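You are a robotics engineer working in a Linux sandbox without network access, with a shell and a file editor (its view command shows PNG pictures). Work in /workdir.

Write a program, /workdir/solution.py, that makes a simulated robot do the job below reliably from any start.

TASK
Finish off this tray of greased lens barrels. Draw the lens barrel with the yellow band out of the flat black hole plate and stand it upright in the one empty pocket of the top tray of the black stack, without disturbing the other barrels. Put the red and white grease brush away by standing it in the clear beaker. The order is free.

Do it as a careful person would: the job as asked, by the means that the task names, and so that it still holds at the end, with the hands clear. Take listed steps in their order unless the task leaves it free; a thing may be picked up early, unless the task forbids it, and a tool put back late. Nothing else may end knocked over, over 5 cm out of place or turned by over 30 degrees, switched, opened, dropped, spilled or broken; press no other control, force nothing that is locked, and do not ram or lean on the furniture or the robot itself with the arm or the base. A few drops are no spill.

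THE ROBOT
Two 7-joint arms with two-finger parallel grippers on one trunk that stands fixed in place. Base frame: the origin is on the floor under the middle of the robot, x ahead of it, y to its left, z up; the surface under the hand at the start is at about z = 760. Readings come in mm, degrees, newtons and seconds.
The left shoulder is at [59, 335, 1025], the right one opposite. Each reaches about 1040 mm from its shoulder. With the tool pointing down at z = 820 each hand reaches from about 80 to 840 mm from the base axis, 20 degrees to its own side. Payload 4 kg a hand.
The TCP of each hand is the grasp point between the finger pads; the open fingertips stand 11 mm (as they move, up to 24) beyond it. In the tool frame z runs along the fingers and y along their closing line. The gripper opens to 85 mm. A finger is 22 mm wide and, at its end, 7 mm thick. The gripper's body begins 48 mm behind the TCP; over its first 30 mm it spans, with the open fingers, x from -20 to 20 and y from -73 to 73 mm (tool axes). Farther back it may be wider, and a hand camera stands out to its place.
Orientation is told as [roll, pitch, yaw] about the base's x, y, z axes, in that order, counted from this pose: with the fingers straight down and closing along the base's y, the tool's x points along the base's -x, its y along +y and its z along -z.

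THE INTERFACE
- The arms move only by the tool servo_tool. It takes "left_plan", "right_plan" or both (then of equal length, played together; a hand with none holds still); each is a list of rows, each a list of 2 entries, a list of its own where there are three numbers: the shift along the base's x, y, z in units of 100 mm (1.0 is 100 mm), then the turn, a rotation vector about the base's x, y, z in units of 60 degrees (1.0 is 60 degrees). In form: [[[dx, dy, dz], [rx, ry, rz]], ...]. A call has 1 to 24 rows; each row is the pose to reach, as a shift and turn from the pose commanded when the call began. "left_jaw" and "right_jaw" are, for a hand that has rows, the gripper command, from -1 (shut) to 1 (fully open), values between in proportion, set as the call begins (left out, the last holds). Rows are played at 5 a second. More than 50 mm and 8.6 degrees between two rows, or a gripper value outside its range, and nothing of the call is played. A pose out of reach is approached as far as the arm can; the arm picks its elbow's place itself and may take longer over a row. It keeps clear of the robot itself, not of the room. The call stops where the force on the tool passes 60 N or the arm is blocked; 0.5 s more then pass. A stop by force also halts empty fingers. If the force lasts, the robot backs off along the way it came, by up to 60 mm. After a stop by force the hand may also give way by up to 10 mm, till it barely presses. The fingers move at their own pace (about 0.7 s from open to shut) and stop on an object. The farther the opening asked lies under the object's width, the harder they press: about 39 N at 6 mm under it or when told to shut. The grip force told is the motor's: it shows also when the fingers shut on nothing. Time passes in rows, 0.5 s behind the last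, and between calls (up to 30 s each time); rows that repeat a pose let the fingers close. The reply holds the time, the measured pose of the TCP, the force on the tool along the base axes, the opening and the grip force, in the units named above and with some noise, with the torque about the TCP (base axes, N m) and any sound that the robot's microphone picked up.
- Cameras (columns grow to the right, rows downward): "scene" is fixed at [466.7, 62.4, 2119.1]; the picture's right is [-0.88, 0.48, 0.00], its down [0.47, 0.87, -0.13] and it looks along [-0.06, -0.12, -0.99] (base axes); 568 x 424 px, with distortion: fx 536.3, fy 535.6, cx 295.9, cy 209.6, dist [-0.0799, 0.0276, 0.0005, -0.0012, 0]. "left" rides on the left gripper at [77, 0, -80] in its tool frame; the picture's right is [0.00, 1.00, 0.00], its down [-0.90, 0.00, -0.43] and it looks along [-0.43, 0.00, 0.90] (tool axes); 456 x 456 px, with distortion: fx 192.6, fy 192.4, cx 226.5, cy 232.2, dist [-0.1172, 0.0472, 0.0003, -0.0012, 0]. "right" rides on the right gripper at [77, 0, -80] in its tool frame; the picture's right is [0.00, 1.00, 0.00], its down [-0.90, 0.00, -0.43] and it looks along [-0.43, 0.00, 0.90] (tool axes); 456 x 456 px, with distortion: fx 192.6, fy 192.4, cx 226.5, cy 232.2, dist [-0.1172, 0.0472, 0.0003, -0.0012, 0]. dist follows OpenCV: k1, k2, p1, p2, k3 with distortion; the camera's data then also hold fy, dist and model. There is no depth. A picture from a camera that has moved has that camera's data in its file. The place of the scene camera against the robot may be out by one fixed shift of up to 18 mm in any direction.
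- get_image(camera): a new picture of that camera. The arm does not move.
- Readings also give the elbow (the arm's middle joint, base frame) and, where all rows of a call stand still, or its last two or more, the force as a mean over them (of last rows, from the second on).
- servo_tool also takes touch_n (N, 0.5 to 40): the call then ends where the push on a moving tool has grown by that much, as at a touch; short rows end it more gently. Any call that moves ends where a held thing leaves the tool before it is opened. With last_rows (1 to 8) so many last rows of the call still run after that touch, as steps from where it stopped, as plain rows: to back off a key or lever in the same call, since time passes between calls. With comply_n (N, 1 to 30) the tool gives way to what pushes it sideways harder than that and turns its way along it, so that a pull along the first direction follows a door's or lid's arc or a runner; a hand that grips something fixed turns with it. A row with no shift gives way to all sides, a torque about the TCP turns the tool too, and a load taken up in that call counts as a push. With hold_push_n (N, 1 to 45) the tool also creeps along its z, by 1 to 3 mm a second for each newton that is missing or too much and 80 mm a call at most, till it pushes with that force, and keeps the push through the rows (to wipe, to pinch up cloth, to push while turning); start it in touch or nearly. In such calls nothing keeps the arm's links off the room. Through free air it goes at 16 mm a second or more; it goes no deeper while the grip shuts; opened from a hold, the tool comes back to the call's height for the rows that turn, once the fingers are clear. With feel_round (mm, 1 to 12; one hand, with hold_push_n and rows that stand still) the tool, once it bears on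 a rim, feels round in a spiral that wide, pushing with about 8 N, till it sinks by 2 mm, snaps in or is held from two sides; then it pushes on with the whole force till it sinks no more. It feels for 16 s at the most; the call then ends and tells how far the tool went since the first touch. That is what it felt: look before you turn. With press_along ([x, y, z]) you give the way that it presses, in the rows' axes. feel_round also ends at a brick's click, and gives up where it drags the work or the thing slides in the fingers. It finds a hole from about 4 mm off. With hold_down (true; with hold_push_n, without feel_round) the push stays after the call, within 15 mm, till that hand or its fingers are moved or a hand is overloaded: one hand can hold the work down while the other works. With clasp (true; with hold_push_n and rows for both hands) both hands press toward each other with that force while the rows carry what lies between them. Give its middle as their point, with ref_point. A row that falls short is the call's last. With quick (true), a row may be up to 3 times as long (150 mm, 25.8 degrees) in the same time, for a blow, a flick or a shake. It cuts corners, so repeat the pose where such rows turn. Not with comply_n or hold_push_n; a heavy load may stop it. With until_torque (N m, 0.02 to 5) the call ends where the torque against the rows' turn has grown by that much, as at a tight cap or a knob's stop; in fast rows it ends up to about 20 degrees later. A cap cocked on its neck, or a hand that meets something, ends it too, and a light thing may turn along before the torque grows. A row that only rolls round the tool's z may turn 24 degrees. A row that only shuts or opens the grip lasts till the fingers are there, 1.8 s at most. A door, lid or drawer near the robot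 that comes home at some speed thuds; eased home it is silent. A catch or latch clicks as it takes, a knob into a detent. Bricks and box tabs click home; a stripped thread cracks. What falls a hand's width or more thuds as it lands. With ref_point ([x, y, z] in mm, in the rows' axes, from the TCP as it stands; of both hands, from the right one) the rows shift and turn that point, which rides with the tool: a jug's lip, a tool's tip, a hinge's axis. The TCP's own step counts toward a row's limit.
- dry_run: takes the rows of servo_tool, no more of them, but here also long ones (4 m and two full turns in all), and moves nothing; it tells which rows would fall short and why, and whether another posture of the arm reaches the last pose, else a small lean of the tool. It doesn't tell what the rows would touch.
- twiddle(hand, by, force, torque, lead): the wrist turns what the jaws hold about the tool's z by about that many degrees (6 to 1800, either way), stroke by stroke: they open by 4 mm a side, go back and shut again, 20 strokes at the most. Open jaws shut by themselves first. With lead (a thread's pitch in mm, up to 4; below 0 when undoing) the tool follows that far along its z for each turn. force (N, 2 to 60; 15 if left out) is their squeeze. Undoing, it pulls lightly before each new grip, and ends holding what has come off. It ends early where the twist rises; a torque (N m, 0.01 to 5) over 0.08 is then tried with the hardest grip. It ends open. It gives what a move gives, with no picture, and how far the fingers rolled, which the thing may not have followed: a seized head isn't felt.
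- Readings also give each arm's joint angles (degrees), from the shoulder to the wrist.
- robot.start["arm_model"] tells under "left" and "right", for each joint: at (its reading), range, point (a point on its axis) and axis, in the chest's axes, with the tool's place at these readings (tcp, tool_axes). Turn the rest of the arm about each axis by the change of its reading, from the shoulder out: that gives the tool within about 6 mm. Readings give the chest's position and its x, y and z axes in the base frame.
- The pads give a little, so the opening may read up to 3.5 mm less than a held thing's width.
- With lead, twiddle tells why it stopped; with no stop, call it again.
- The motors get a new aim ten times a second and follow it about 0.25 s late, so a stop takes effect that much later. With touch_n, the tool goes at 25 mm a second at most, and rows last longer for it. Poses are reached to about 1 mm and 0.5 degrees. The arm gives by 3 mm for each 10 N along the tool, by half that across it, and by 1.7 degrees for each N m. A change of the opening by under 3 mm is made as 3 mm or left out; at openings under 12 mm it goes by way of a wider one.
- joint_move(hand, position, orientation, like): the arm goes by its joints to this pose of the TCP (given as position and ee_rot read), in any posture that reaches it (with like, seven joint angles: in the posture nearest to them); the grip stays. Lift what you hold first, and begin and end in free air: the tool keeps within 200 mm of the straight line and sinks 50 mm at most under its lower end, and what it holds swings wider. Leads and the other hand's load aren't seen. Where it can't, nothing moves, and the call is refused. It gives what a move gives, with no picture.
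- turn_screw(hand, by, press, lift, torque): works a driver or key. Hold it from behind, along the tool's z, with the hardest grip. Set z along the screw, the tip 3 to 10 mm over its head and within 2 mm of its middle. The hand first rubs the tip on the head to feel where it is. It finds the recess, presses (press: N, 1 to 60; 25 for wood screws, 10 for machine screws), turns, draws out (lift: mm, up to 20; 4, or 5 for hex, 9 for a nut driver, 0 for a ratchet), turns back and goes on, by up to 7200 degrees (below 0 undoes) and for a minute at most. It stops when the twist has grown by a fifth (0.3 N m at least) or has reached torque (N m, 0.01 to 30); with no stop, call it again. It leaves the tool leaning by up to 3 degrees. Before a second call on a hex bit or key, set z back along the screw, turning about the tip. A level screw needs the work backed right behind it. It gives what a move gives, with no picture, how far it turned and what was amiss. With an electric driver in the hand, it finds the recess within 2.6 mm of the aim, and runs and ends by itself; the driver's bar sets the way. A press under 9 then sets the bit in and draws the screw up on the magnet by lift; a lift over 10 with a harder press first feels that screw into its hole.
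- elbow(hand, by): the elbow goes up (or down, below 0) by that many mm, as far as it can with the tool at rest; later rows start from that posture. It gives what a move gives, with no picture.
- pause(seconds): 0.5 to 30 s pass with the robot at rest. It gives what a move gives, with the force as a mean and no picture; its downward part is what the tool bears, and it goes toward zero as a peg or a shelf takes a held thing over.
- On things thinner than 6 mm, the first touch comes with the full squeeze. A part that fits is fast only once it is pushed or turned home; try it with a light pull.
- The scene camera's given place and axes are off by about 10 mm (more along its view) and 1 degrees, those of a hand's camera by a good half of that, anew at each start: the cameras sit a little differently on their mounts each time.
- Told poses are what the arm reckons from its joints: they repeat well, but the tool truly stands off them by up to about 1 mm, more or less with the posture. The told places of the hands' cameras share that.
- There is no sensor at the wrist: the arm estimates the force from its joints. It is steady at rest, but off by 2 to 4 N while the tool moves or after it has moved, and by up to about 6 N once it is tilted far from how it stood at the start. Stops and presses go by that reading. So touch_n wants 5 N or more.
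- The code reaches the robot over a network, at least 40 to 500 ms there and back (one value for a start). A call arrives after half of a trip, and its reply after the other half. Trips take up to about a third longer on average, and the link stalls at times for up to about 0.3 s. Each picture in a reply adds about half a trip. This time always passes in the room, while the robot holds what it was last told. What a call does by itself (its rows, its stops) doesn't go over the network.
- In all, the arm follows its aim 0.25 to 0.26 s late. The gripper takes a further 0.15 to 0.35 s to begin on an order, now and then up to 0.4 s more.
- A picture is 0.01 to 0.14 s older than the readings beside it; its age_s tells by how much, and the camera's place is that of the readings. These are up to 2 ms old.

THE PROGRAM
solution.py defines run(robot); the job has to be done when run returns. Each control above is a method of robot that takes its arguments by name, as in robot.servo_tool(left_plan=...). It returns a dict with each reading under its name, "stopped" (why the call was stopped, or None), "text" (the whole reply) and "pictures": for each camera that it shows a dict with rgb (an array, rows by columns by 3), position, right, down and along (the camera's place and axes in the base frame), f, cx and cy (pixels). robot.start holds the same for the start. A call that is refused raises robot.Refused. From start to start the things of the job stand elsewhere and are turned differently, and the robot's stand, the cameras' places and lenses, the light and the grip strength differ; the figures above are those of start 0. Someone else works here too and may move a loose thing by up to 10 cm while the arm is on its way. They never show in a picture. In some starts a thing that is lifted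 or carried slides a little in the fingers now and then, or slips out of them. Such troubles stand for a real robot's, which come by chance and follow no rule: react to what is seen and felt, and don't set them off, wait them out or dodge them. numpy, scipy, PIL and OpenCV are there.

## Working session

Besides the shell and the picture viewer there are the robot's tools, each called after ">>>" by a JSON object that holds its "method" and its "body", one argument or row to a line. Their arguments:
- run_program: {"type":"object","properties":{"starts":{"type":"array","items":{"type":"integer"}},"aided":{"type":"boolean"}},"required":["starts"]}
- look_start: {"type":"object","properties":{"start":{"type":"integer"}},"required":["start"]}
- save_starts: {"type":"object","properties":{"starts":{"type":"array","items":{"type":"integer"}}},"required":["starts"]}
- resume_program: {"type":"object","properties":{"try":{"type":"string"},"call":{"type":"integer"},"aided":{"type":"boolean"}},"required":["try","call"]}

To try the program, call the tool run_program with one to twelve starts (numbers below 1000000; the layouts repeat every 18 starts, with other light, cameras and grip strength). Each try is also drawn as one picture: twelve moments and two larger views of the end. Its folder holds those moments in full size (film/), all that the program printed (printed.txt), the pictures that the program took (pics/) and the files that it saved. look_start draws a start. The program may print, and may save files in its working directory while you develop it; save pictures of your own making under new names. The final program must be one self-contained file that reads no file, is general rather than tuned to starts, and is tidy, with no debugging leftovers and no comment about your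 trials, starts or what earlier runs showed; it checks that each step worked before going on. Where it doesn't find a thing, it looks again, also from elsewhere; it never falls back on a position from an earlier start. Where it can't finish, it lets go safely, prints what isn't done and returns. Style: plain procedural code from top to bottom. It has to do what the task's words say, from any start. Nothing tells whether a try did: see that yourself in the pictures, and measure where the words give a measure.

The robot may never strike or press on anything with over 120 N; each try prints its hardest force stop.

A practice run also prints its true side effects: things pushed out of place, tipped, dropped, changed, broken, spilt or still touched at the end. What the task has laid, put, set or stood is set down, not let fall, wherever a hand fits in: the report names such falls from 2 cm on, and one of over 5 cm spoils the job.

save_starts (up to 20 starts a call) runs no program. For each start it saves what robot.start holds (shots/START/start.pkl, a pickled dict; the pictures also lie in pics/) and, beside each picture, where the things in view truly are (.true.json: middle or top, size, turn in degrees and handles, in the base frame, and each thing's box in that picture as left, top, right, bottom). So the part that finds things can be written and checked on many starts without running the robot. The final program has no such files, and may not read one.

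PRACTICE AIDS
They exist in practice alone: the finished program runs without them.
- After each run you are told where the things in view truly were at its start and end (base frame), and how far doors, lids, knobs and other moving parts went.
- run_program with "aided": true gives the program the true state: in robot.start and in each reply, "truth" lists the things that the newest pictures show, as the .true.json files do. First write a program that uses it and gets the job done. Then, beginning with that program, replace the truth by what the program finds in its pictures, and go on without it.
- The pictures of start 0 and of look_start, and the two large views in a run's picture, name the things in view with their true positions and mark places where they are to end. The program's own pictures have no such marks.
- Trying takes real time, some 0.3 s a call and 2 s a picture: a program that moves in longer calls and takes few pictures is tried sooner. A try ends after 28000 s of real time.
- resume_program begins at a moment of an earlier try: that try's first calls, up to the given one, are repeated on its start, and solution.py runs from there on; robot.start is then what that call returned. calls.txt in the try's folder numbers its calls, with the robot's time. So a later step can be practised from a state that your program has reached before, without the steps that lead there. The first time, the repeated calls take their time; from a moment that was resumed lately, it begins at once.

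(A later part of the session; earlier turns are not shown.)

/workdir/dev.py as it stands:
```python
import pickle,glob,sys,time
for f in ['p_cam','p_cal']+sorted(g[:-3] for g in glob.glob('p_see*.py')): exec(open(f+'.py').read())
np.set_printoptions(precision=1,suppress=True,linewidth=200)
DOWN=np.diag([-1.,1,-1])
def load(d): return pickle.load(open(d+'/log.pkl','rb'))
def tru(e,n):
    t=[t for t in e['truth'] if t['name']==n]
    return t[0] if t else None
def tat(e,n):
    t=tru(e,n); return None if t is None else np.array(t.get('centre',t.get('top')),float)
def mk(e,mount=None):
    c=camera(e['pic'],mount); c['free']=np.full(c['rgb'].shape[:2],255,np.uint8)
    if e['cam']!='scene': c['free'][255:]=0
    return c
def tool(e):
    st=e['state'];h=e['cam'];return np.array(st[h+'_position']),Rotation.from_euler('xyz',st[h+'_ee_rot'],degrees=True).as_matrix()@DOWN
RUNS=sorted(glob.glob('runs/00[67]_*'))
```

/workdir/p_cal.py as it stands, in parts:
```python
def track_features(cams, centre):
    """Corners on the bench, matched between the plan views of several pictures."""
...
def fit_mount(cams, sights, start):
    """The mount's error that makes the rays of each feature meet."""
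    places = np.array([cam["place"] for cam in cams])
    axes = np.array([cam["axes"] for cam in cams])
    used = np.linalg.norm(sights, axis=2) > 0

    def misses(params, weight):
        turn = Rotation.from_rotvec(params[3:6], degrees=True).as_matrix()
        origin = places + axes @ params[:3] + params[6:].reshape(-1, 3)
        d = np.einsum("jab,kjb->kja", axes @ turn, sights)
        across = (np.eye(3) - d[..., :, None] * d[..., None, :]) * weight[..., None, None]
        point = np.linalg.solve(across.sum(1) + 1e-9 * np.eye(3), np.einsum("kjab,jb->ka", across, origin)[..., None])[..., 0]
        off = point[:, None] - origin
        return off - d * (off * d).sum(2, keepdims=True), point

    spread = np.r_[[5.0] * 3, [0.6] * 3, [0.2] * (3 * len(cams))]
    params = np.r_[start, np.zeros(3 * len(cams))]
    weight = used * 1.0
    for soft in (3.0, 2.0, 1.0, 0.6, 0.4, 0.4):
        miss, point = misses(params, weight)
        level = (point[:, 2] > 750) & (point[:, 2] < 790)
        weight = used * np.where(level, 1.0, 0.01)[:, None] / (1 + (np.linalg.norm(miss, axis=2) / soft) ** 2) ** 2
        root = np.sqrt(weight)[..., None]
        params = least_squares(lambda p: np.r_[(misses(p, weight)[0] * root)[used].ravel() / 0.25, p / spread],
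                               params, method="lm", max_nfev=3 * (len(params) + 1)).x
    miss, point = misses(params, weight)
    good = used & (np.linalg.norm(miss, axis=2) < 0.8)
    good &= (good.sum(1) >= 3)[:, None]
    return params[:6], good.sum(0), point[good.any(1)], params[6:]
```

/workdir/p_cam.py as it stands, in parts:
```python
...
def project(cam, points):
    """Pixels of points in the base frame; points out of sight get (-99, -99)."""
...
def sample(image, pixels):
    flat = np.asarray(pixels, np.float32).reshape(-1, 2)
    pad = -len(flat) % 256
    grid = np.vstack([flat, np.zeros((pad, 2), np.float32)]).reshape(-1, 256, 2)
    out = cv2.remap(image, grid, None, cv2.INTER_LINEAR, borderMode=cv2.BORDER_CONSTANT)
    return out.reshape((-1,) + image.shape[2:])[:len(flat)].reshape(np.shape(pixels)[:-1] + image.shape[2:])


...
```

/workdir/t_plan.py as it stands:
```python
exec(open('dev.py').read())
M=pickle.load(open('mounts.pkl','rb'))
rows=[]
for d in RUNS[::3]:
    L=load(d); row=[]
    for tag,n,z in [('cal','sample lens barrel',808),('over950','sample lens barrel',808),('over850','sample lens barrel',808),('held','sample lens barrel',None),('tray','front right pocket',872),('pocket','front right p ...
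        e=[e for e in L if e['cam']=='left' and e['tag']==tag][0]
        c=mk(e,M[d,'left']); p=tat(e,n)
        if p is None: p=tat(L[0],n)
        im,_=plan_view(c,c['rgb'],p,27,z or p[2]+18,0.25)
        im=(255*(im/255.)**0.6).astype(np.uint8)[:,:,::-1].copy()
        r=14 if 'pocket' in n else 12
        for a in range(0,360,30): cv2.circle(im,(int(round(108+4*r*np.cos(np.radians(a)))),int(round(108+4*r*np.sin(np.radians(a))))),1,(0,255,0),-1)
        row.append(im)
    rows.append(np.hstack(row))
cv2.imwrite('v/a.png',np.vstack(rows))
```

View /workdir/v/a.png

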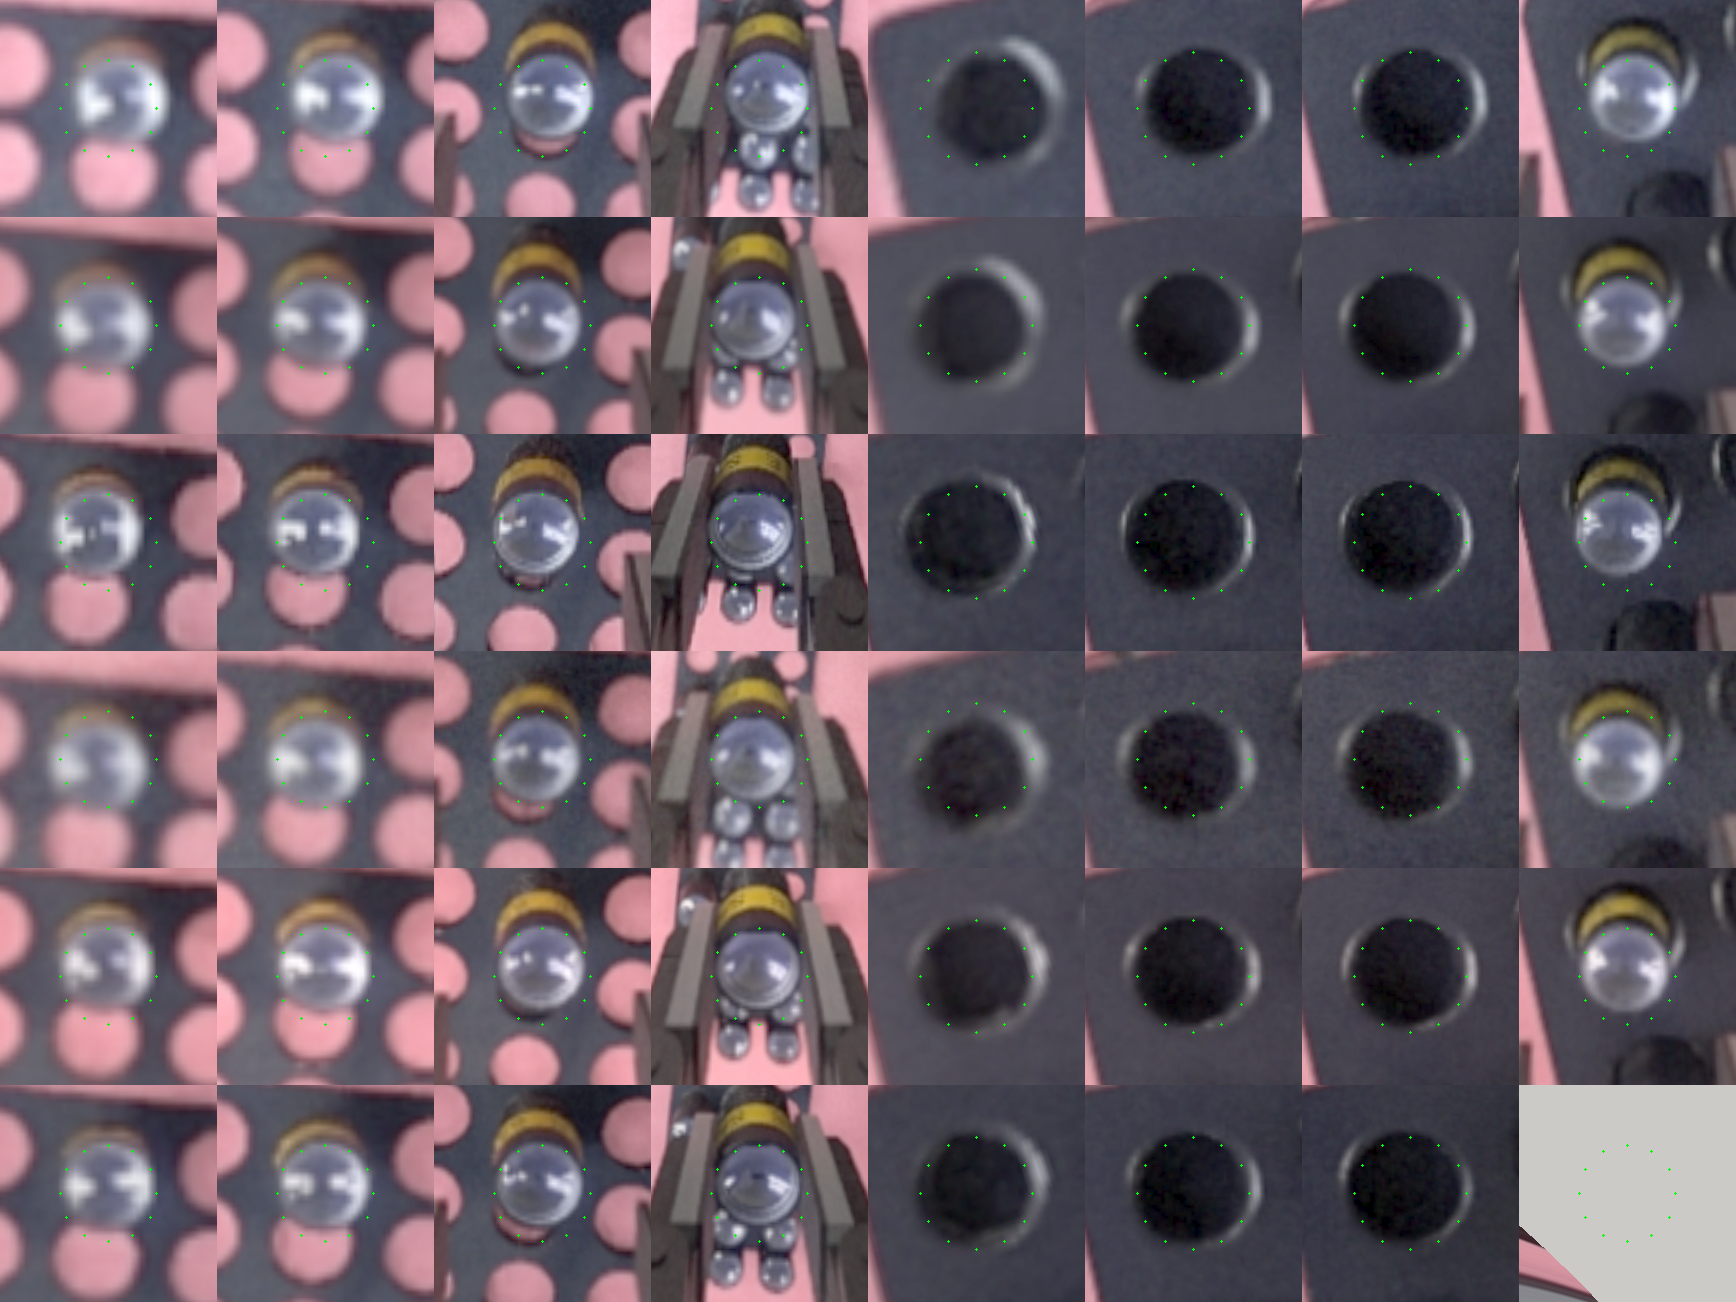

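```bash
cd /workdir && cat > t_syn.py <<'E'
exec(open('dev.py').read())
np.set_printoptions(precision=2)
rng=np.random.default_rng(0)
L=load(RUNS[0])
es=[e for e in L if e['cam']=='left' and e['tag']=='cal']
cams=[mk(e) for e in es]
c=tat(es[0],'sample lens barrel')+[20,0,0]
s=track_features(cams,c)
m,good,pts,offs=fit_mount(cams,s,np.zeros(6))
print(pts.std(0),pts.mean(0))
for k in range(6):
    true=np.r_[rng.normal(0,4,2),rng.normal(0,7),rng.normal(0,.4,3)]
    tc=[mk(e,true) for e in es]
    S=np.stack([(pts-t['place'])@t['axes'] for t in tc],1); S/=np.linalg.norm(S,axis=2,keepdims=True)
    S+=rng.normal(0,0.001,S.shape); S/=np.linalg.norm(S,axis=2,keepdims=True)
    m,good,p,offs=fit_mount(cams,S,np.zeros(6))
    print(true,m,good)
print(es[0]['pic'].keys(), {k:v for k,v in es[0]['pic'].items() if k!='rgb'})
print(es[0]['truth'][:8])
E
python t_syn.py
```

```text
[44.74 55.86  9.84] [568.04  24.01 775.5 ]
[ 0.5  -0.53  4.48  0.04 -0.21  0.14] [ 0.71 -0.65  5.83  0.06 -0.26  0.18] [80 80 80 76 77]
[-3.19  1.14 -9.34  0.1  -0.24 -0.23] [-3.04  0.68 -6.95  0.13 -0.29 -0.09] [74 74 77 79 77]
[-0.56  4.49 -5.37  0.14  0.71 -0.23] [-0.79  3.53 -2.12  0.07  0.76 -0.23] [76 78 77 76 77]
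[ 2.76 -1.72  0.04  0.22 -0.   -0.06] [ 2.74 -2.1   2.74  0.25 -0.   -0.07] [75 81 79 78 75]
[  0.11 -10.93  -7.53  -0.13   0.3   -0.53] [  0.33 -11.27  -4.75  -0.12   0.24  -0.38] [74 78 77 74 76]
[ 1.82  1.21 -1.4   0.63  0.15 -0.16] [ 1.59  0.54  2.24  0.64  0.2  -0.22] [71 74 81 78 77]
dict_keys(['position', 'right', 'down', 'along', 'f', 'cx', 'cy', 'fy', 'dist', 'model', 'age_s', 'rgb']) {'position': array([ 467.9,   43.9, 1093.1]), 'right': array([-0.,  1.,  0.]), 'down': array([ 0.9 , -0.  ,  0.43]), 'along': array([ 0.43,  0.  , -0.9 ]), 'f': 192.6, 'cx': 226.5, 'cy': 232.2, 'fy': 192.4, 'dist': array([-0.12,  0.05,  0.  , -0.  ,  0.  ]), 'model': 'radial', 'age_s': 0.025}
[{'name': 'sample lens barrel', 'centre': [534.0, 44.0, 790.0], 'size': [24.0, 24.0, 36.0], 'yaw': -90.0, 'tilt': 0, 'foot_top_z': [772.0, 808.0]}, {'name': 'front right pocket', 'top': [538.0, 167.0, 854.0], 'size': [28.0, 28.0], 'yaw': -77.0}, {'name': 'grease brush', 'centre': [484.0, -211.0, 764.0], 'size': [210.0, 9.0, 8.0], 'yaw': 65.0, 'tilt': 0, 'foot_top_z': [760.0, 769.0]}, {'name': 'beaker', 'top': [858.0, -118.0, 764.0], 'size': [47.0, 47.0], 'yaw': -77.0}, {'name': 'lens barrel', 'centre': [583.0, 178.0, 872.0], 'size': [24.0, 24.0, 36.0], 'yaw': -90.0, 'tilt': 0, 'foot_top_z': [854.0, 890.0]}, {'name': 'lens barrel', 'centre': [628.0, 188.0, 872.0], 'size': [24.0, 24.0, 36.0], 'yaw': -90.0, 'tilt': 0, 'foot_top_z': [854.0, 890.0]}, {'name': 'lens barrel', 'centre': [528.0, 211.0, 872.0], 'size': [24.0, 24.0, 36.0], 'yaw': -90.0, 'tilt': 0, 'foot_top_z': [854.0, 890.0]}, {'name': 'lens barrel', 'centre': [573.0, 222.0, 872.0], 'size': [24.0, 24.0, 36.0], 'yaw': -90.0, 'tilt': 0, 'foot_top_z': [854.0, 890.0]}]
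```

```bash
cd /workdir && python - <<'E'
s=open('p_cal.py').read()
s=s.replace("""        return off - d * (off * d).sum(2, keepdims=True), point
""","""        depth = (off * d).sum(2, keepdims=True)
        return (off - d * depth) * 280 / np.maximum(depth, 50), point
""").replace("np.r_[[5.0] * 3, [0.6] * 3,","np.r_[5.0, 5.0, 7.0, [0.5] * 3,")
open('p_cal.py','w').write(s)
E
python t_syn.py | head -7
cat > t_cal.py <<'E'
exec(open('dev.py').read())
M={}
for d in RUNS:
    L=load(d)
    for h,n,tags in [('left','sample lens barrel',['cal']),('left','sample lens barrel',['cal','tray','pocket','over950']),('right','grease brush',['cal']),('right','grease brush',['cal','over920','beaker'])]:
        es=[e for e in L if e['cam']==h and e['tag'] in tags][:8]
        c=tat(es[0],n)+[20,0,0]
        t=time.time()
        cams=[mk(e) for e in es]
        s=track_features(cams,c)
        m,good,pts,offs=fit_mount(cams,s,np.zeros(6))
        t1=time.time()-t
        cams2=[mk(e,m) for e in es]
        s2=track_features(cams2,c)@Rotation.from_rotvec(m[3:],degrees=True).as_matrix().T
        m2,good2,pts2,offs=fit_mount(cams,s2,m)
        M[d,h]=m2
        print(d[9:],h,len(s),good2,m[:3],m2[:3],(m2[3:]*10).round(),'z',np.percentile(pts2[:,2],50).round(1),'off %.1f t %.1f'%(np.abs(offs).max(),t1))
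pickle.dump(M,open('mounts.pkl','wb'))
E
python t_cal.py; python t_plan.py
```

```text
[44.43 56.89  9.1 ] [566.88  23.02 775.05]
[ 0.5  -0.53  4.48  0.04 -0.21  0.14] [ 0.25 -0.34  3.19  0.03 -0.12 -0.05] [82 81 80 76 78]
[ 3.11 -1.77 -1.63 -0.52  0.08 -0.72] [ 3.2  -1.71 -2.27 -0.52  0.06 -0.65] [81 77 75 79 78]
[-1.4  -7.44  6.58  0.11 -0.38  0.59] [-2.31 -7.15  5.75  0.12 -0.15  0.29] [78 80 77 79 80]
[-3.18 -1.44 -6.84  0.16  0.16  0.3 ] [-2.23 -0.85 -5.77  0.31 -0.06  0.54] [79 81 77 77 78]
[ 1.97  3.47 -1.22  0.5   0.02  0.34] [ 1.56  3.73 -0.46  0.58  0.11  0.24] [82 80 77 73 77]
[ 2.05 -7.82 -4.25  0.15  0.04  0.5 ] [ 1.87 -8.09 -4.07  0.1   0.11  0.3 ] [80 79 75 77 78]
start12 left 110 [82 62 72 79 65] [ 5.2  3.2 -4.8] [ 5.3  2.9 -5.4] [-1. -1.  2.] z 773.6 off 0.2 t 0.4
start12 left 142 [97 62 72 91 73 84 77 81] [ 5.7  4.5 -8.7] [ 6.1  4.1 -8.7] [-1. -1.  0.] z 773.7 off 0.2 t 0.8
start12 right 46 [29 18 30 30] [-0.3  1.9  3.1] [-0.5  2.3  1.6] [ 0. -0.  2.] z 772.8 off 0.2 t 0.2
start12 right 64 [34 22 34 38  0  0 15] [-1.1  3.   0.5] [-0.8  3.1 -1. ] [-0. -0.  0.] z 773.0 off 0.3 t 0.4
start14 left 100 [79 62 70 73 61] [-2.3  5.3 -6.2] [-2.   5.1 -6.8] [-0. -1.  0.] z 773.9 off 0.2 t 0.3
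start14 left 150 [97 69 74 92 76 89 80 79] [-1.6  5.3 -7.9] [-1.5  5.4 -7.9] [ 0. -0. -0.] z 773.8 off 0.3 t 0.8
start14 right 37 [25 14 25 25] [ 0.  -5.6  3. ] [-0.6 -5.6  1.7] [-0.  2. -2.] z 770.4 off 0.2 t 0.2
start14 right 72 [36 19 52 49  0  0 25] [ 0.9 -6.   6.2] [ 0.8 -6.   5.4] [-0.  1. -1.] z 770.9 off 0.3 t 0.4
start15 left 97 [75 61 65 74 65] [ 8.   1.9 -3.2] [ 7.9  1.7 -3.8] [-1. -0.  1.] z 774.1 off 0.3 t 0.3
start15 left 132 [95 65 71 87 79 83 85 65] [ 8.3  1.9 -6. ] [ 8.3  1.6 -6.1] [-1. -0. -0.] z 774.0 off 0.2 t 0.8
start15 right 47 [28 15 28 28] [-2.9 -1.7  0.3] [-3.3 -1.9  1.6] [ 0.  1. -0.] z 773.0 off 0.2 t 0.2
start15 right 80 [32 23 42 40  2  0 26] [-3.3 -2.1  3.5] [-3.4 -2.   3.5] [ 0.  0. -0.] z 773.0 off 0.2 t 0.4
start2 left 98 [73 59 62 69 56] [-0.4 -4.1 -2. ] [-0.6 -3.8 -1. ] [ 1.  1. -1.] z 773.6 off 0.3 t 0.3
start2 left 139 [99 68 78 90 76 88 79 72] [-0.6 -4.  -3.9] [-0.6 -3.6 -3.8] [ 1.  0. -0.] z 773.8 off 0.3 t 0.8
start2 right 38 [30 14 31 29] [-1.2  1.6 12.6] [-0.9  1.6 11.7] [-0.  0. -2.] z 771.1 off 0.2 t 0.2
start2 right 73 [32 19 43 41  0  0 20] [ 0.1  1.3 13.3] [ 0.4  1.2 14.9] [ 0.  0. -3.] z 771.6 off 0.3 t 0.5
start5 left 97 [73 54 67 75 58] [-4.8 -5.2  2.5] [-4.9 -5.4  2.9] [-0.  0. -0.] z 773.7 off 0.2 t 0.4
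start5 left 135 [89 60 74 86 70 88 78 62] [-5.  -4.7  2.4] [-4.7 -4.6  2.5] [ 0. -0.  0.] z 773.9 off 0.3 t 0.7
start5 right 48 [28 15 28 27] [ 3.4  9.8 -8.6] [ 4.5  8.5 -8.6] [-2. -2.  3.] z 772.7 off 0.2 t 0.2
start5 right 88 [35 22 50 52  3  2 33] [ 4.4  8.7 -3.1] [ 4.7  8.  -2.5] [-1. -1.  2.] z 772.9 off 0.3 t 0.4
start7 left 94 [86 64 80 84 67] [ 6.5  2.2 13.5] [ 6.3  2.7 12.4] [ 0.  1. -1.] z 773.9 off 0.2 t 0.3
start7 left 137 [95 68 79 88 74 82 75 70] [ 7.1  2.9 12.3] [ 6.8  3.1 12.1] [ 0.  1. -0.] z 773.9 off 0.2 t 0.7
start7 right 39 [28 15 29 28] [-0.5  0.7  7.1] [-1.2  1.6  2.9] [ 0.  2. -1.] z 772.0 off 0.2 t 0.2
start7 right 75 [33 22 47 45  0  0 27] [-0.9  1.3  6.5] [-0.9  1.6  6.1] [ 0.  0. -1.] z 772.4 off 0.2 t 0.4
start100 left 92 [77 61 68 77 66] [ 6.7 -1.5  2.3] [ 6.6 -1.   1.7] [ 1.  1. -2.] z 774.3 off 0.5 t 0.3
start100 left 138 [96 64 73 92 71 96 83 78] [ 6.9 -0.4  0.8] [ 6.8 -0.2  0.8] [ 0.  0. -0.] z 774.4 off 0.4 t 0.7
start100 right 47 [26 18 28 27] [-2.6  2.6 -6.6] [-3.3  2.6 -6.8] [-0.  2. -2.] z 772.5 off 0.1 t 0.2
start100 right 90 [30 23 53 53  1  1 30] [-2.5  2.8 -1. ] [-2.6  3.1 -2.3] [-0.  1. -1.] z 773.3 off 0.3 t 0.5
start1009 left 91 [78 63 68 72 58] [ 2.1 -4.3 -4.1] [ 2.  -4.5 -2.9] [ 0.  0. -1.] z 774.0 off 0.1 t 0.3
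start1009 left 158 [ 98  74  71 101  69  98  86  77] [ 2.8 -4.  -4.5] [ 2.8 -3.9 -4.5] [ 0.  0. -0.] z 774.1 off 0.2 t 1.2
start1009 right 46 [30 22 30 27] [ 2.8 -0.1 -9.2] [ 3.2 -0.2 -7.5] [ 0. -1.  0.] z 773.1 off 0.1 t 0.2
start1009 right 89 [35 24 55 53  2  2 28] [ 2.4 -0.1 -7.2] [ 2.7 -0.4 -7.4] [-0. -0.  0.] z 773.0 off 0.2 t 0.4
start201 left 104 [85 60 71 80 67] [ 3.1 -0.2 -1. ] [ 2.6 -0.7 -1.5] [-1.  1. -1.] z 773.2 off 0.2 t 0.4
start201 left 159 [ 96  69  83 106  76 106  86  82] [ 4.   1.  -2.3] [ 3.8  1.1 -2.4] [0. 0. 0.] z 773.2 off 0.3 t 0.8
start201 right 47 [31 19 31 28] [-4.5  2.6 -6.8] [-4.4  2.7 -2.7] [ 2. -1.  2.] z 772.3 off 0.2 t 0.2
start201 right 72 [34 21 41 46  0  0 28] [-5.   3.  -5.3] [-4.7  2.8 -4.6] [-0. -1.  1.] z 772.4 off 0.2 t 0.4
start302 left 113 [81 66 69 78 63] [-1.1  5.3  4.8] [-1.2  6.1  5.6] [ 2. -0.  2.] z 773.2 off 0.3 t 0.3
start302 left 171 [ 92  73  80 101  74 100  85  69] [-0.5  6.2  3.9] [-0.4  6.4  4.2] [ 1. -0. -0.] z 773.2 off 0.3 t 0.8
start302 right 49 [30 21 31 29] [ 0.9  1.9 -8.5] [ 0.8  2.3 -6.4] [ 1.  0. -1.] z 772.6 off 0.3 t 0.2
start302 right 71 [26 19 36 38  0  0 22] [ 0.9  2.1 -5.9] [ 0.9  2.3 -5.8] [ 0.  0. -1.] z 772.6 off 0.3 t 0.5
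start403 left 106 [83 65 73 79 66] [ 6.3 -7.1 -2.2] [ 6.  -7.  -3.2] [-0.  1. -1.] z 773.9 off 0.2 t 0.3
start403 left 158 [99 74 75 93 70 96 93 73] [ 6.4 -7.2 -2.2] [ 6.5 -7.2 -2.3] [-0. -0.  0.] z 773.8 off 0.2 t 0.8
start403 right 40 [32 21 33 32] [-4.6  5.4  0.5] [-5.9  7.6 -5.6] [-1.  1.  1.] z 771.6 off 0.3 t 0.2
start403 right 73 [38 27 43 41  0  0 16] [-5.9  6.8 -3.5] [-6.4  8.4 -2.6] [ 3.  1. -2.] z 772.2 off 0.3 t 0.4
start504 left 97 [77 61 70 75 58] [ -4.5 -11.5  -7.2] [ -4.7 -11.9  -7. ] [-1.  0. -0.] z 773.6 off 0.5 t 0.4
start504 left 156 [95 65 79 92 67 90 80 73] [ -4.2 -10.7 -10.4] [ -4.  -10.7 -10.2] [ 0. -1.  0.] z 773.5 off 0.4 t 0.8
start504 right 39 [29 16 30 29] [-2.1  1.2 16.8] [-2.1  1.2 15.5] [-0.  0. -1.] z 772.6 off 0.2 t 0.2
start504 right 76 [38 20 55 55  0  0 28] [-2.4  1.8 15.4] [-2.2  1.6 16.4] [-0. -0. -0.] z 773.0 off 0.2 t 0.4
start605 left 101 [81 59 65 78 66] [-0.7 -2.3  3. ] [-0.8 -2.2  2.4] [ 0.  0. -1.] z 773.1 off 0.2 t 0.3
start605 left 158 [99 75 79 98 77 98 89 74] [ 0.2 -2.   1.6] [ 0.1 -2.1  1.6] [-0.  0. -0.] z 772.8 off 0.2 t 0.7
start605 right 51 [26 18 27 27] [ 0.1  3.2 -5.7] [ 0.7  2.3 -5. ] [-1. -1. -1.] z 772.5 off 0.2 t 0.2
start605 right 92 [34 22 51 49  1  3 29] [ 0.1  3.5 -3.8] [ 0.2  3.3 -4.2] [-0.  0. -1.] z 772.9 off 0.2 t 0.4
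start706 left 118 [79 61 70 78 64] [-2.6  3.8  3.2] [-2.9  3.8  3.4] [ 0.  1. -2.] z 772.7 off 0.4 t 0.3
start706 left 164 [101  75  93 116  82 110  85  82] [-2.1  4.5  1.1] [-2.1  4.7  1.3] [ 0. -0.  0.] z 772.7 off 0.4 t 0.9
start706 right 49 [31 20 31 27] [ -3.2   4.7 -10.7] [-4.2  5.2 -6. ] [ 2.  2. -2.] z 772.2 off 0.2 t 0.2
start706 right 85 [37 22 49 49  1  0 29] [-4.2  5.4 -7.7] [-4.3  5.4 -7.5] [-0.  0. -2.] z 772.3 off 0.2 t 0.4
start807 left 113 [78 63 68 76 67] [ 8.3  1.4 16.7] [ 8.5  1.5 14.7] [-0. -0. -1.] z 773.5 off 0.2 t 0.3
start807 left 151 [96 70 76 99 76 97 89 76] [ 8.5  2.2 14.2] [ 8.6  2.1 14.1] [-0. -0. -0.] z 773.5 off 0.2 t 0.7
start807 right 48 [29 16 29 27] [1.4 0.7 2.3] [1.4 0.4 0.5] [-1.  0. -1.] z 773.3 off 0.1 t 0.2
start807 right 77 [35 21 47 45  1  0 26] [ 2.   0.3 -0.2] [ 1.6  0.1 -0.5] [-0.  1. -1.] z 773.3 off 0.2 t 0.4
start908 left 105 [78 62 65 74 66] [-3.1  2.   1.3] [-3.   1.8  1.1] [-0. -0. -0.] z 773.3 off 0.2 t 0.3
start908 left 159 [100  78  78 102  77 101  85  77] [-3.   3.   0.3] [-2.9  3.1  0.5] [ 0. -0. -0.] z 773.4 off 0.3 t 0.8
start908 right 51 [28 18 27 25] [  2.6   2.  -10.2] [ 3.4  0.3 -4.8] [-1. -2.  1.] z 771.6 off 0.2 t 0.2
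start908 right 85 [41 28 54 54  2  1 29] [ 3.2  0.9 -3.2] [ 3.2  0.9 -3.8] [-0. -0.  1.] z 772.3 off 0.2 t 0.4
```

View /workdir/v/a.png

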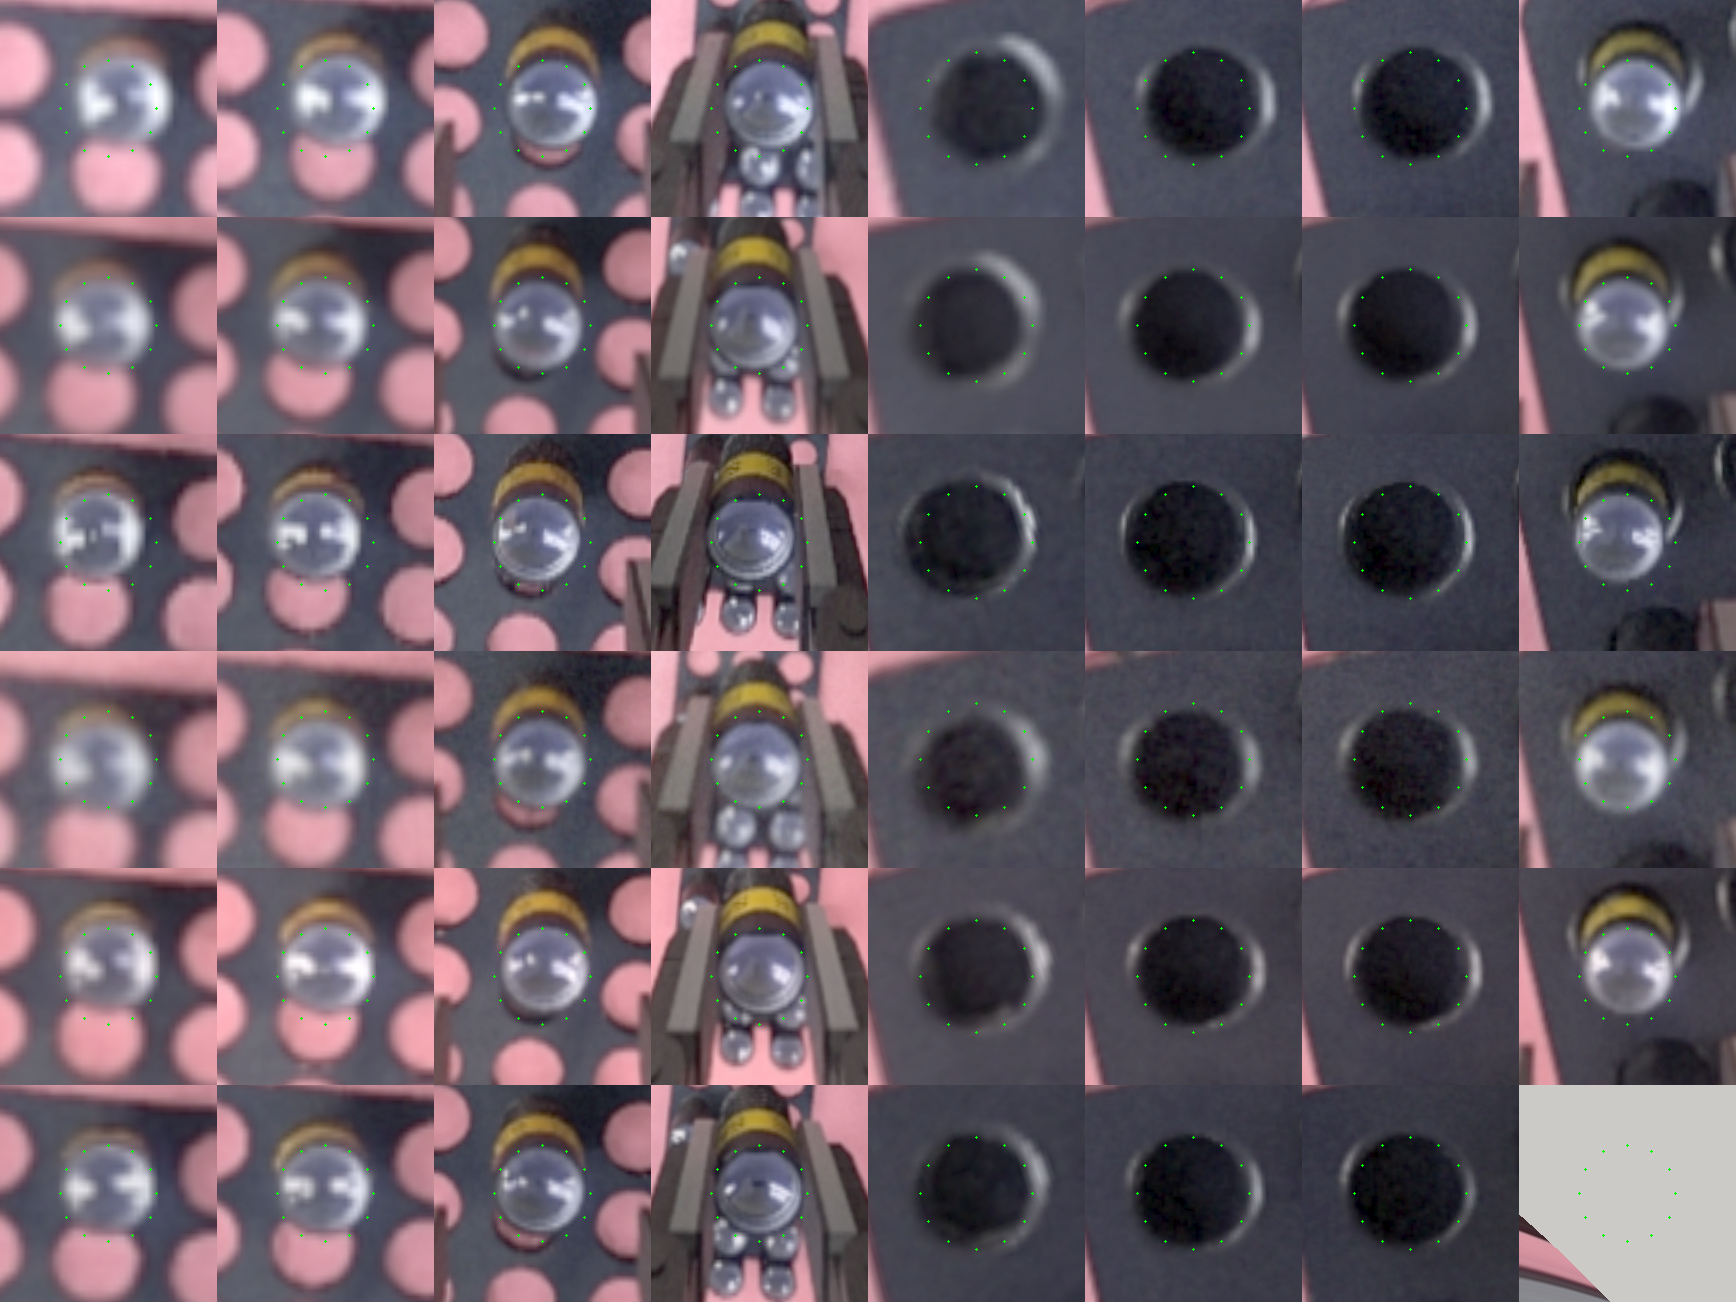

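```bash
cd /workdir && sed -i "s/s2=track_features(cams2,c)@.*/s2=track_features(cams2,c)/" t_cal.py && python t_cal.py | cut -c1-140 | head -24; python t_plan.py
```

```text
start12 left 110 [83 60 74 80 64] [ 5.2  3.2 -4.8] [ 5.   3.  -5.2] [-2. -5.  6.] z 773.7 off 0.2 t 0.4
start12 left 142 [97 62 72 90 73 84 78 81] [ 5.7  4.5 -8.7] [ 6.   4.2 -8.7] [-2. -7.  6.] z 773.6 off 0.2 t 0.8
start12 right 46 [29 18 30 30] [-0.3  1.9  3.1] [-0.9  2.2  1.8] [8. 2. 8.] z 772.8 off 0.2 t 0.2
start12 right 64 [33 22 36 37  0  0 13] [-1.1  3.   0.5] [-1.1  3.  -0.4] [8. 3. 6.] z 773.0 off 0.2 t 0.4
start14 left 100 [79 62 70 73 61] [-2.3  5.3 -6.2] [-2.   5.  -6.8] [-0. -6. -4.] z 773.9 off 0.2 t 0.3
start14 left 150 [97 69 74 92 76 89 80 79] [-1.6  5.3 -7.9] [-1.5  5.4 -7.9] [ 0. -7. -3.] z 773.8 off 0.3 t 0.8
start14 right 37 [26 14 26 25] [ 0.  -5.6  3. ] [-0.4 -5.4  2.1] [-5.  6. -3.] z 770.5 off 0.2 t 0.2
start14 right 72 [38 20 51 48  0  0 25] [ 0.9 -6.   6.2] [ 0.9 -6.1  5.7] [-5.  4. -5.] z 770.8 off 0.3 t 0.4
start15 left 97 [77 62 65 75 67] [ 8.   1.9 -3.2] [ 7.9  1.5 -4.1] [5. 3. 4.] z 774.1 off 0.3 t 0.3
start15 left 132 [95 65 73 86 80 84 84 66] [ 8.3  1.9 -6. ] [ 8.3  1.5 -6.1] [5. 2. 5.] z 774.0 off 0.2 t 0.7
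start15 right 47 [27 15 27 27] [-2.9 -1.7  0.3] [-3.2 -2.3  3.7] [-2.  2.  1.] z 772.9 off 0.2 t 0.2
start15 right 80 [34 21 42 41  2  0 25] [-3.3 -2.1  3.5] [-3.5 -2.   3.6] [-2.  3. -1.] z 773.0 off 0.2 t 0.4
start2 left 98 [74 60 64 71 56] [-0.4 -4.1 -2. ] [-0.4 -3.9 -1.2] [ 3.  4. -3.] z 773.6 off 0.3 t 0.4
start2 left 139 [98 68 78 90 76 87 79 71] [-0.6 -4.  -3.9] [-0.5 -3.6 -3.8] [ 2.  4. -4.] z 773.8 off 0.3 t 0.7
start2 right 38 [29 14 30 28] [-1.2  1.6 12.6] [-1.   1.6 11.9] [-4.  1. -2.] z 771.1 off 0.2 t 0.2
start2 right 73 [33 18 45 42  0  0 20] [ 0.1  1.3 13.3] [ 0.2  1.2 14.6] [-4. -1. -4.] z 771.6 off 0.2 t 0.4
start5 left 97 [73 54 68 75 58] [-4.8 -5.2  2.5] [-5.  -5.3  3.1] [-1. -6.  0.] z 773.7 off 0.2 t 0.3
start5 left 135 [90 58 74 87 71 87 78 63] [-5.  -4.7  2.4] [-4.7 -4.6  2.5] [-0. -7.  1.] z 773.9 off 0.3 t 0.8
start5 right 48 [26 16 27 26] [ 3.4  9.8 -8.6] [ 4.4  8.6 -7.8] [5. 4. 6.] z 772.9 off 0.2 t 0.2
start5 right 88 [36 24 51 52  3  2 32] [ 4.4  8.7 -3.1] [ 4.8  8.  -2.5] [6. 3. 6.] z 773.0 off 0.3 t 0.4
start7 left 94 [86 65 81 84 68] [ 6.5  2.2 13.5] [ 6.4  2.6 12.4] [3. 5. 1.] z 773.9 off 0.2 t 0.5
start7 left 137 [95 68 79 89 74 82 75 71] [ 7.1  2.9 12.3] [ 6.8  3.  12.2] [3. 4. 2.] z 773.9 off 0.2 t 0.8
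start7 right 39 [29 16 30 28] [-0.5  0.7  7.1] [-1.1  1.6  3.3] [5. 4. 0.] z 771.9 off 0.2 t 0.2
start7 right 75 [32 22 48 46  0  0 28] [-0.9  1.3  6.5] [-0.6  1.5  6.4] [ 6.  3. -3.] z 772.4 off 0.2 t 0.4
```

View /workdir/v/a.png

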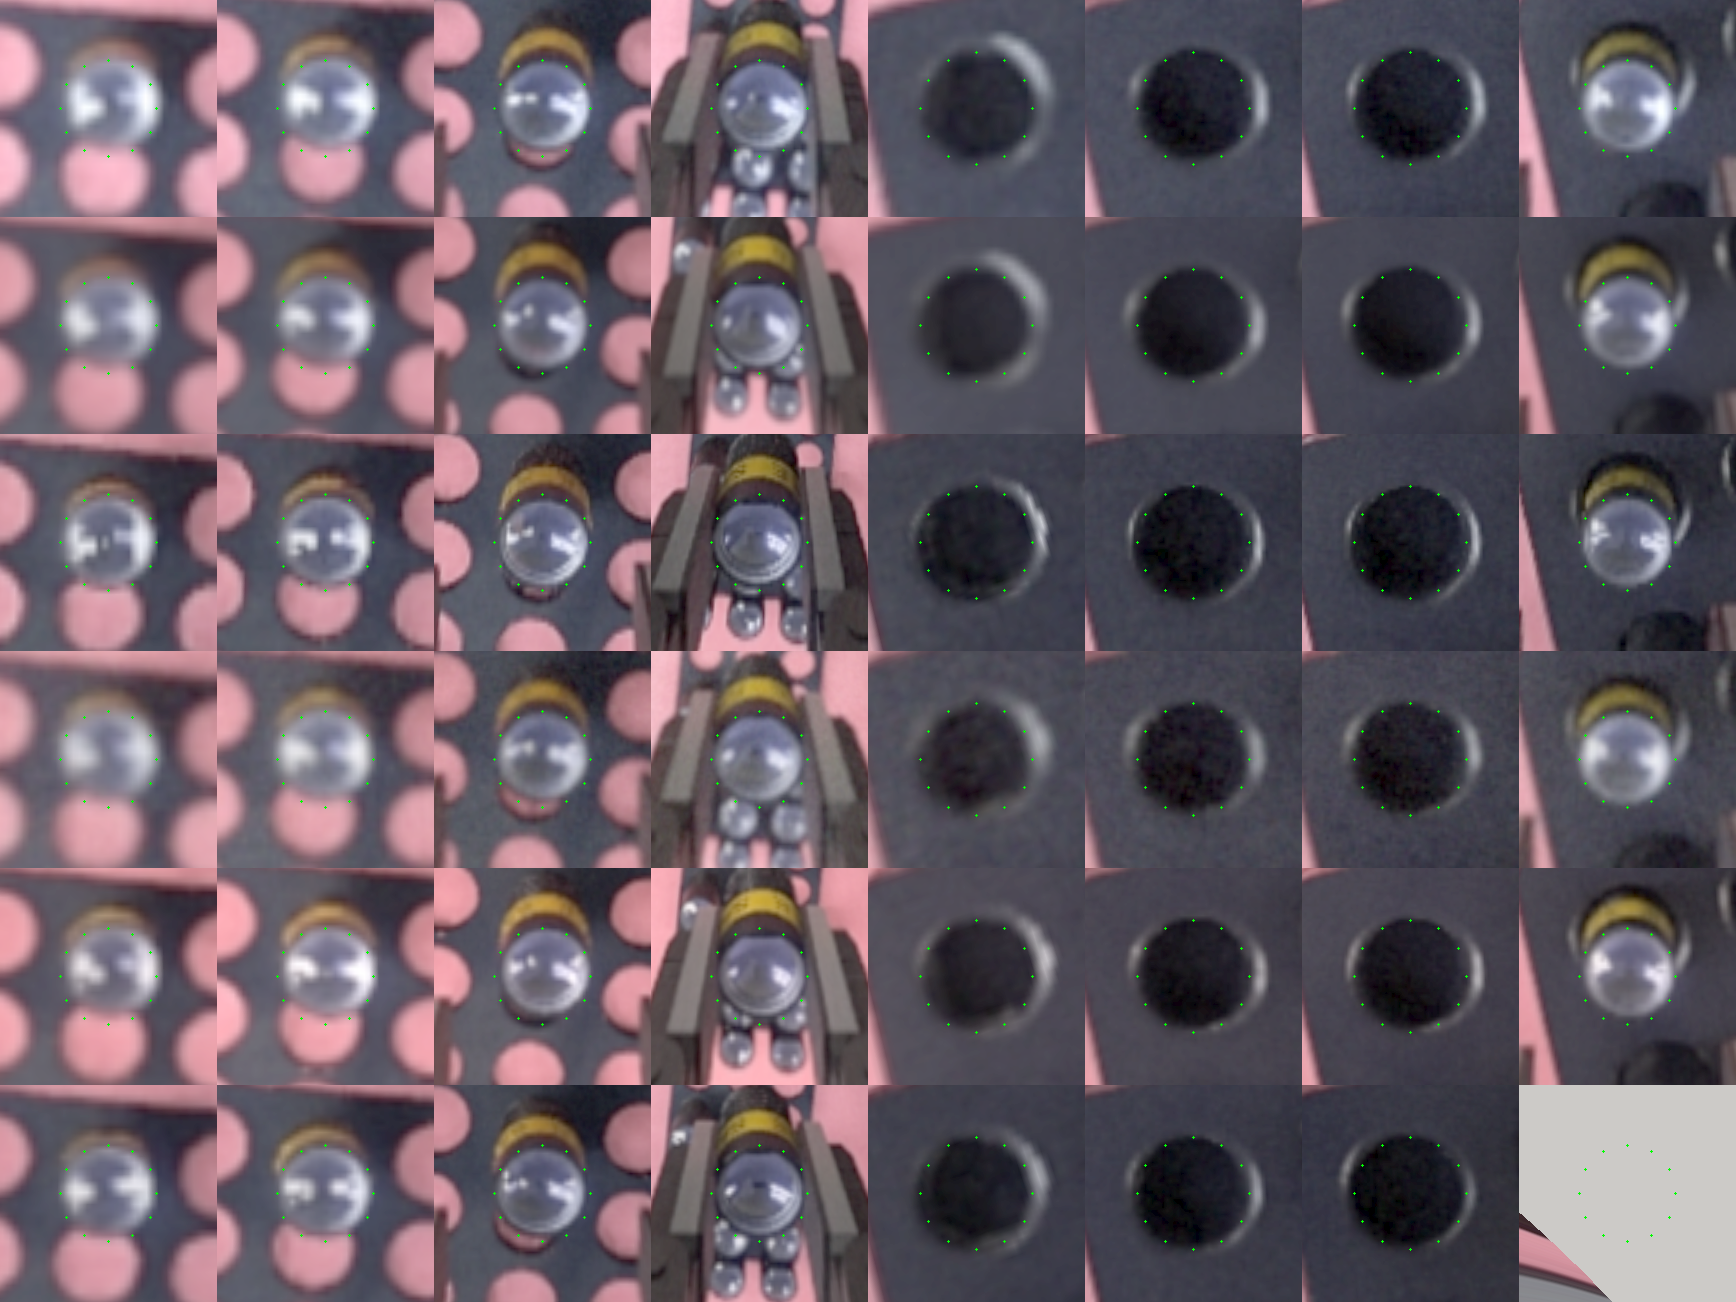

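```bash
cd /workdir
cat > t_prof.py <<'E'
exec(open('dev.py').read())
M=pickle.load(open('mounts.pkl','rb'))
out=[]
for d in ['runs/007_start100','runs/006_start2','runs/007_start302','runs/007_start605']:
    L=load(d); row=[]
    for tag,k in [('cal',1),('cal',4),('over850',0),('held',0)]:
        e=[e for e in L if e['cam']=='left' and e['tag']==tag][k]
        c=mk(e,M[d,'left']); p=tat(e,'sample lens barrel')
        v=c['place']-p; a0=np.arctan2(v[1],v[0])
        h,a=np.meshgrid(np.arange(24,-24,-0.125),np.radians(np.arange(-90,90,1.0))+a0,indexing='ij')
        P=p+np.stack([12*np.cos(a),12*np.sin(a),h],-1)
        im=sample(c['rgb'],project(c,P)); im=(255*(im/255.)**0.5).astype(np.uint8)[:,:,::-1].copy()
        for z in range(-18,19,6): cv2.putText(im,'-%d'%(z+18),(0,int((24-z)*8)+3),0,0.35,(0,255,0))
        row.append(im)
        uv=project(c,p).astype(int); r=int(192*30/np.linalg.norm(v))
        crop=cv2.resize(c['rgb'][uv[1]-r:uv[1]+r,uv[0]-r:uv[0]+r],(240,240),interpolation=cv2.INTER_CUBIC)
        crop=(255*(crop/255.)**0.5).astype(np.uint8)[:,:,::-1]
        row.append(cv2.copyMakeBorder(crop,72,72,0,0,0))
    out.append(np.hstack(row))
cv2.imwrite('v/a.png',np.vstack(out))
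out=[]
for d in RUNS:
    L=load(d)
    e=[e for e in L if e['cam']=='right' and e['tag']=='over920'][0]
    c=mk(e,M[d,'right']); t=tru(e,'grease brush'); p=np.array(t['centre'])+[0,0,2]; y=np.radians(t['yaw']); u=np.array([np.cos(y),np.sin(y),0]); n=np.array([-u[1],u[0],0])
    w,s=np.meshgrid(np.arange(-8,8,1/6.),np.arange(-120,120,1/6.),indexing='ij')
    im=sample(c['rgb'],project(c,p+s[...,None]*u+w[...,None]*n))[:,:,::-1].copy()
    for x in range(-110,111,10): cv2.putText(im,'|%d'%(x+105),(int((x+120)*6)-2,10),0,0.35,(0,160,0))
    cv2.line(im,(0,48),(60,48),(0,255,0)); cv2.line(im,(1380,48),(1440,48),(0,255,0))
    out.append(im)
cv2.imwrite('v/b.png',np.vstack(out[:10]))
E
python t_prof.py
```

```text
(no output)
```

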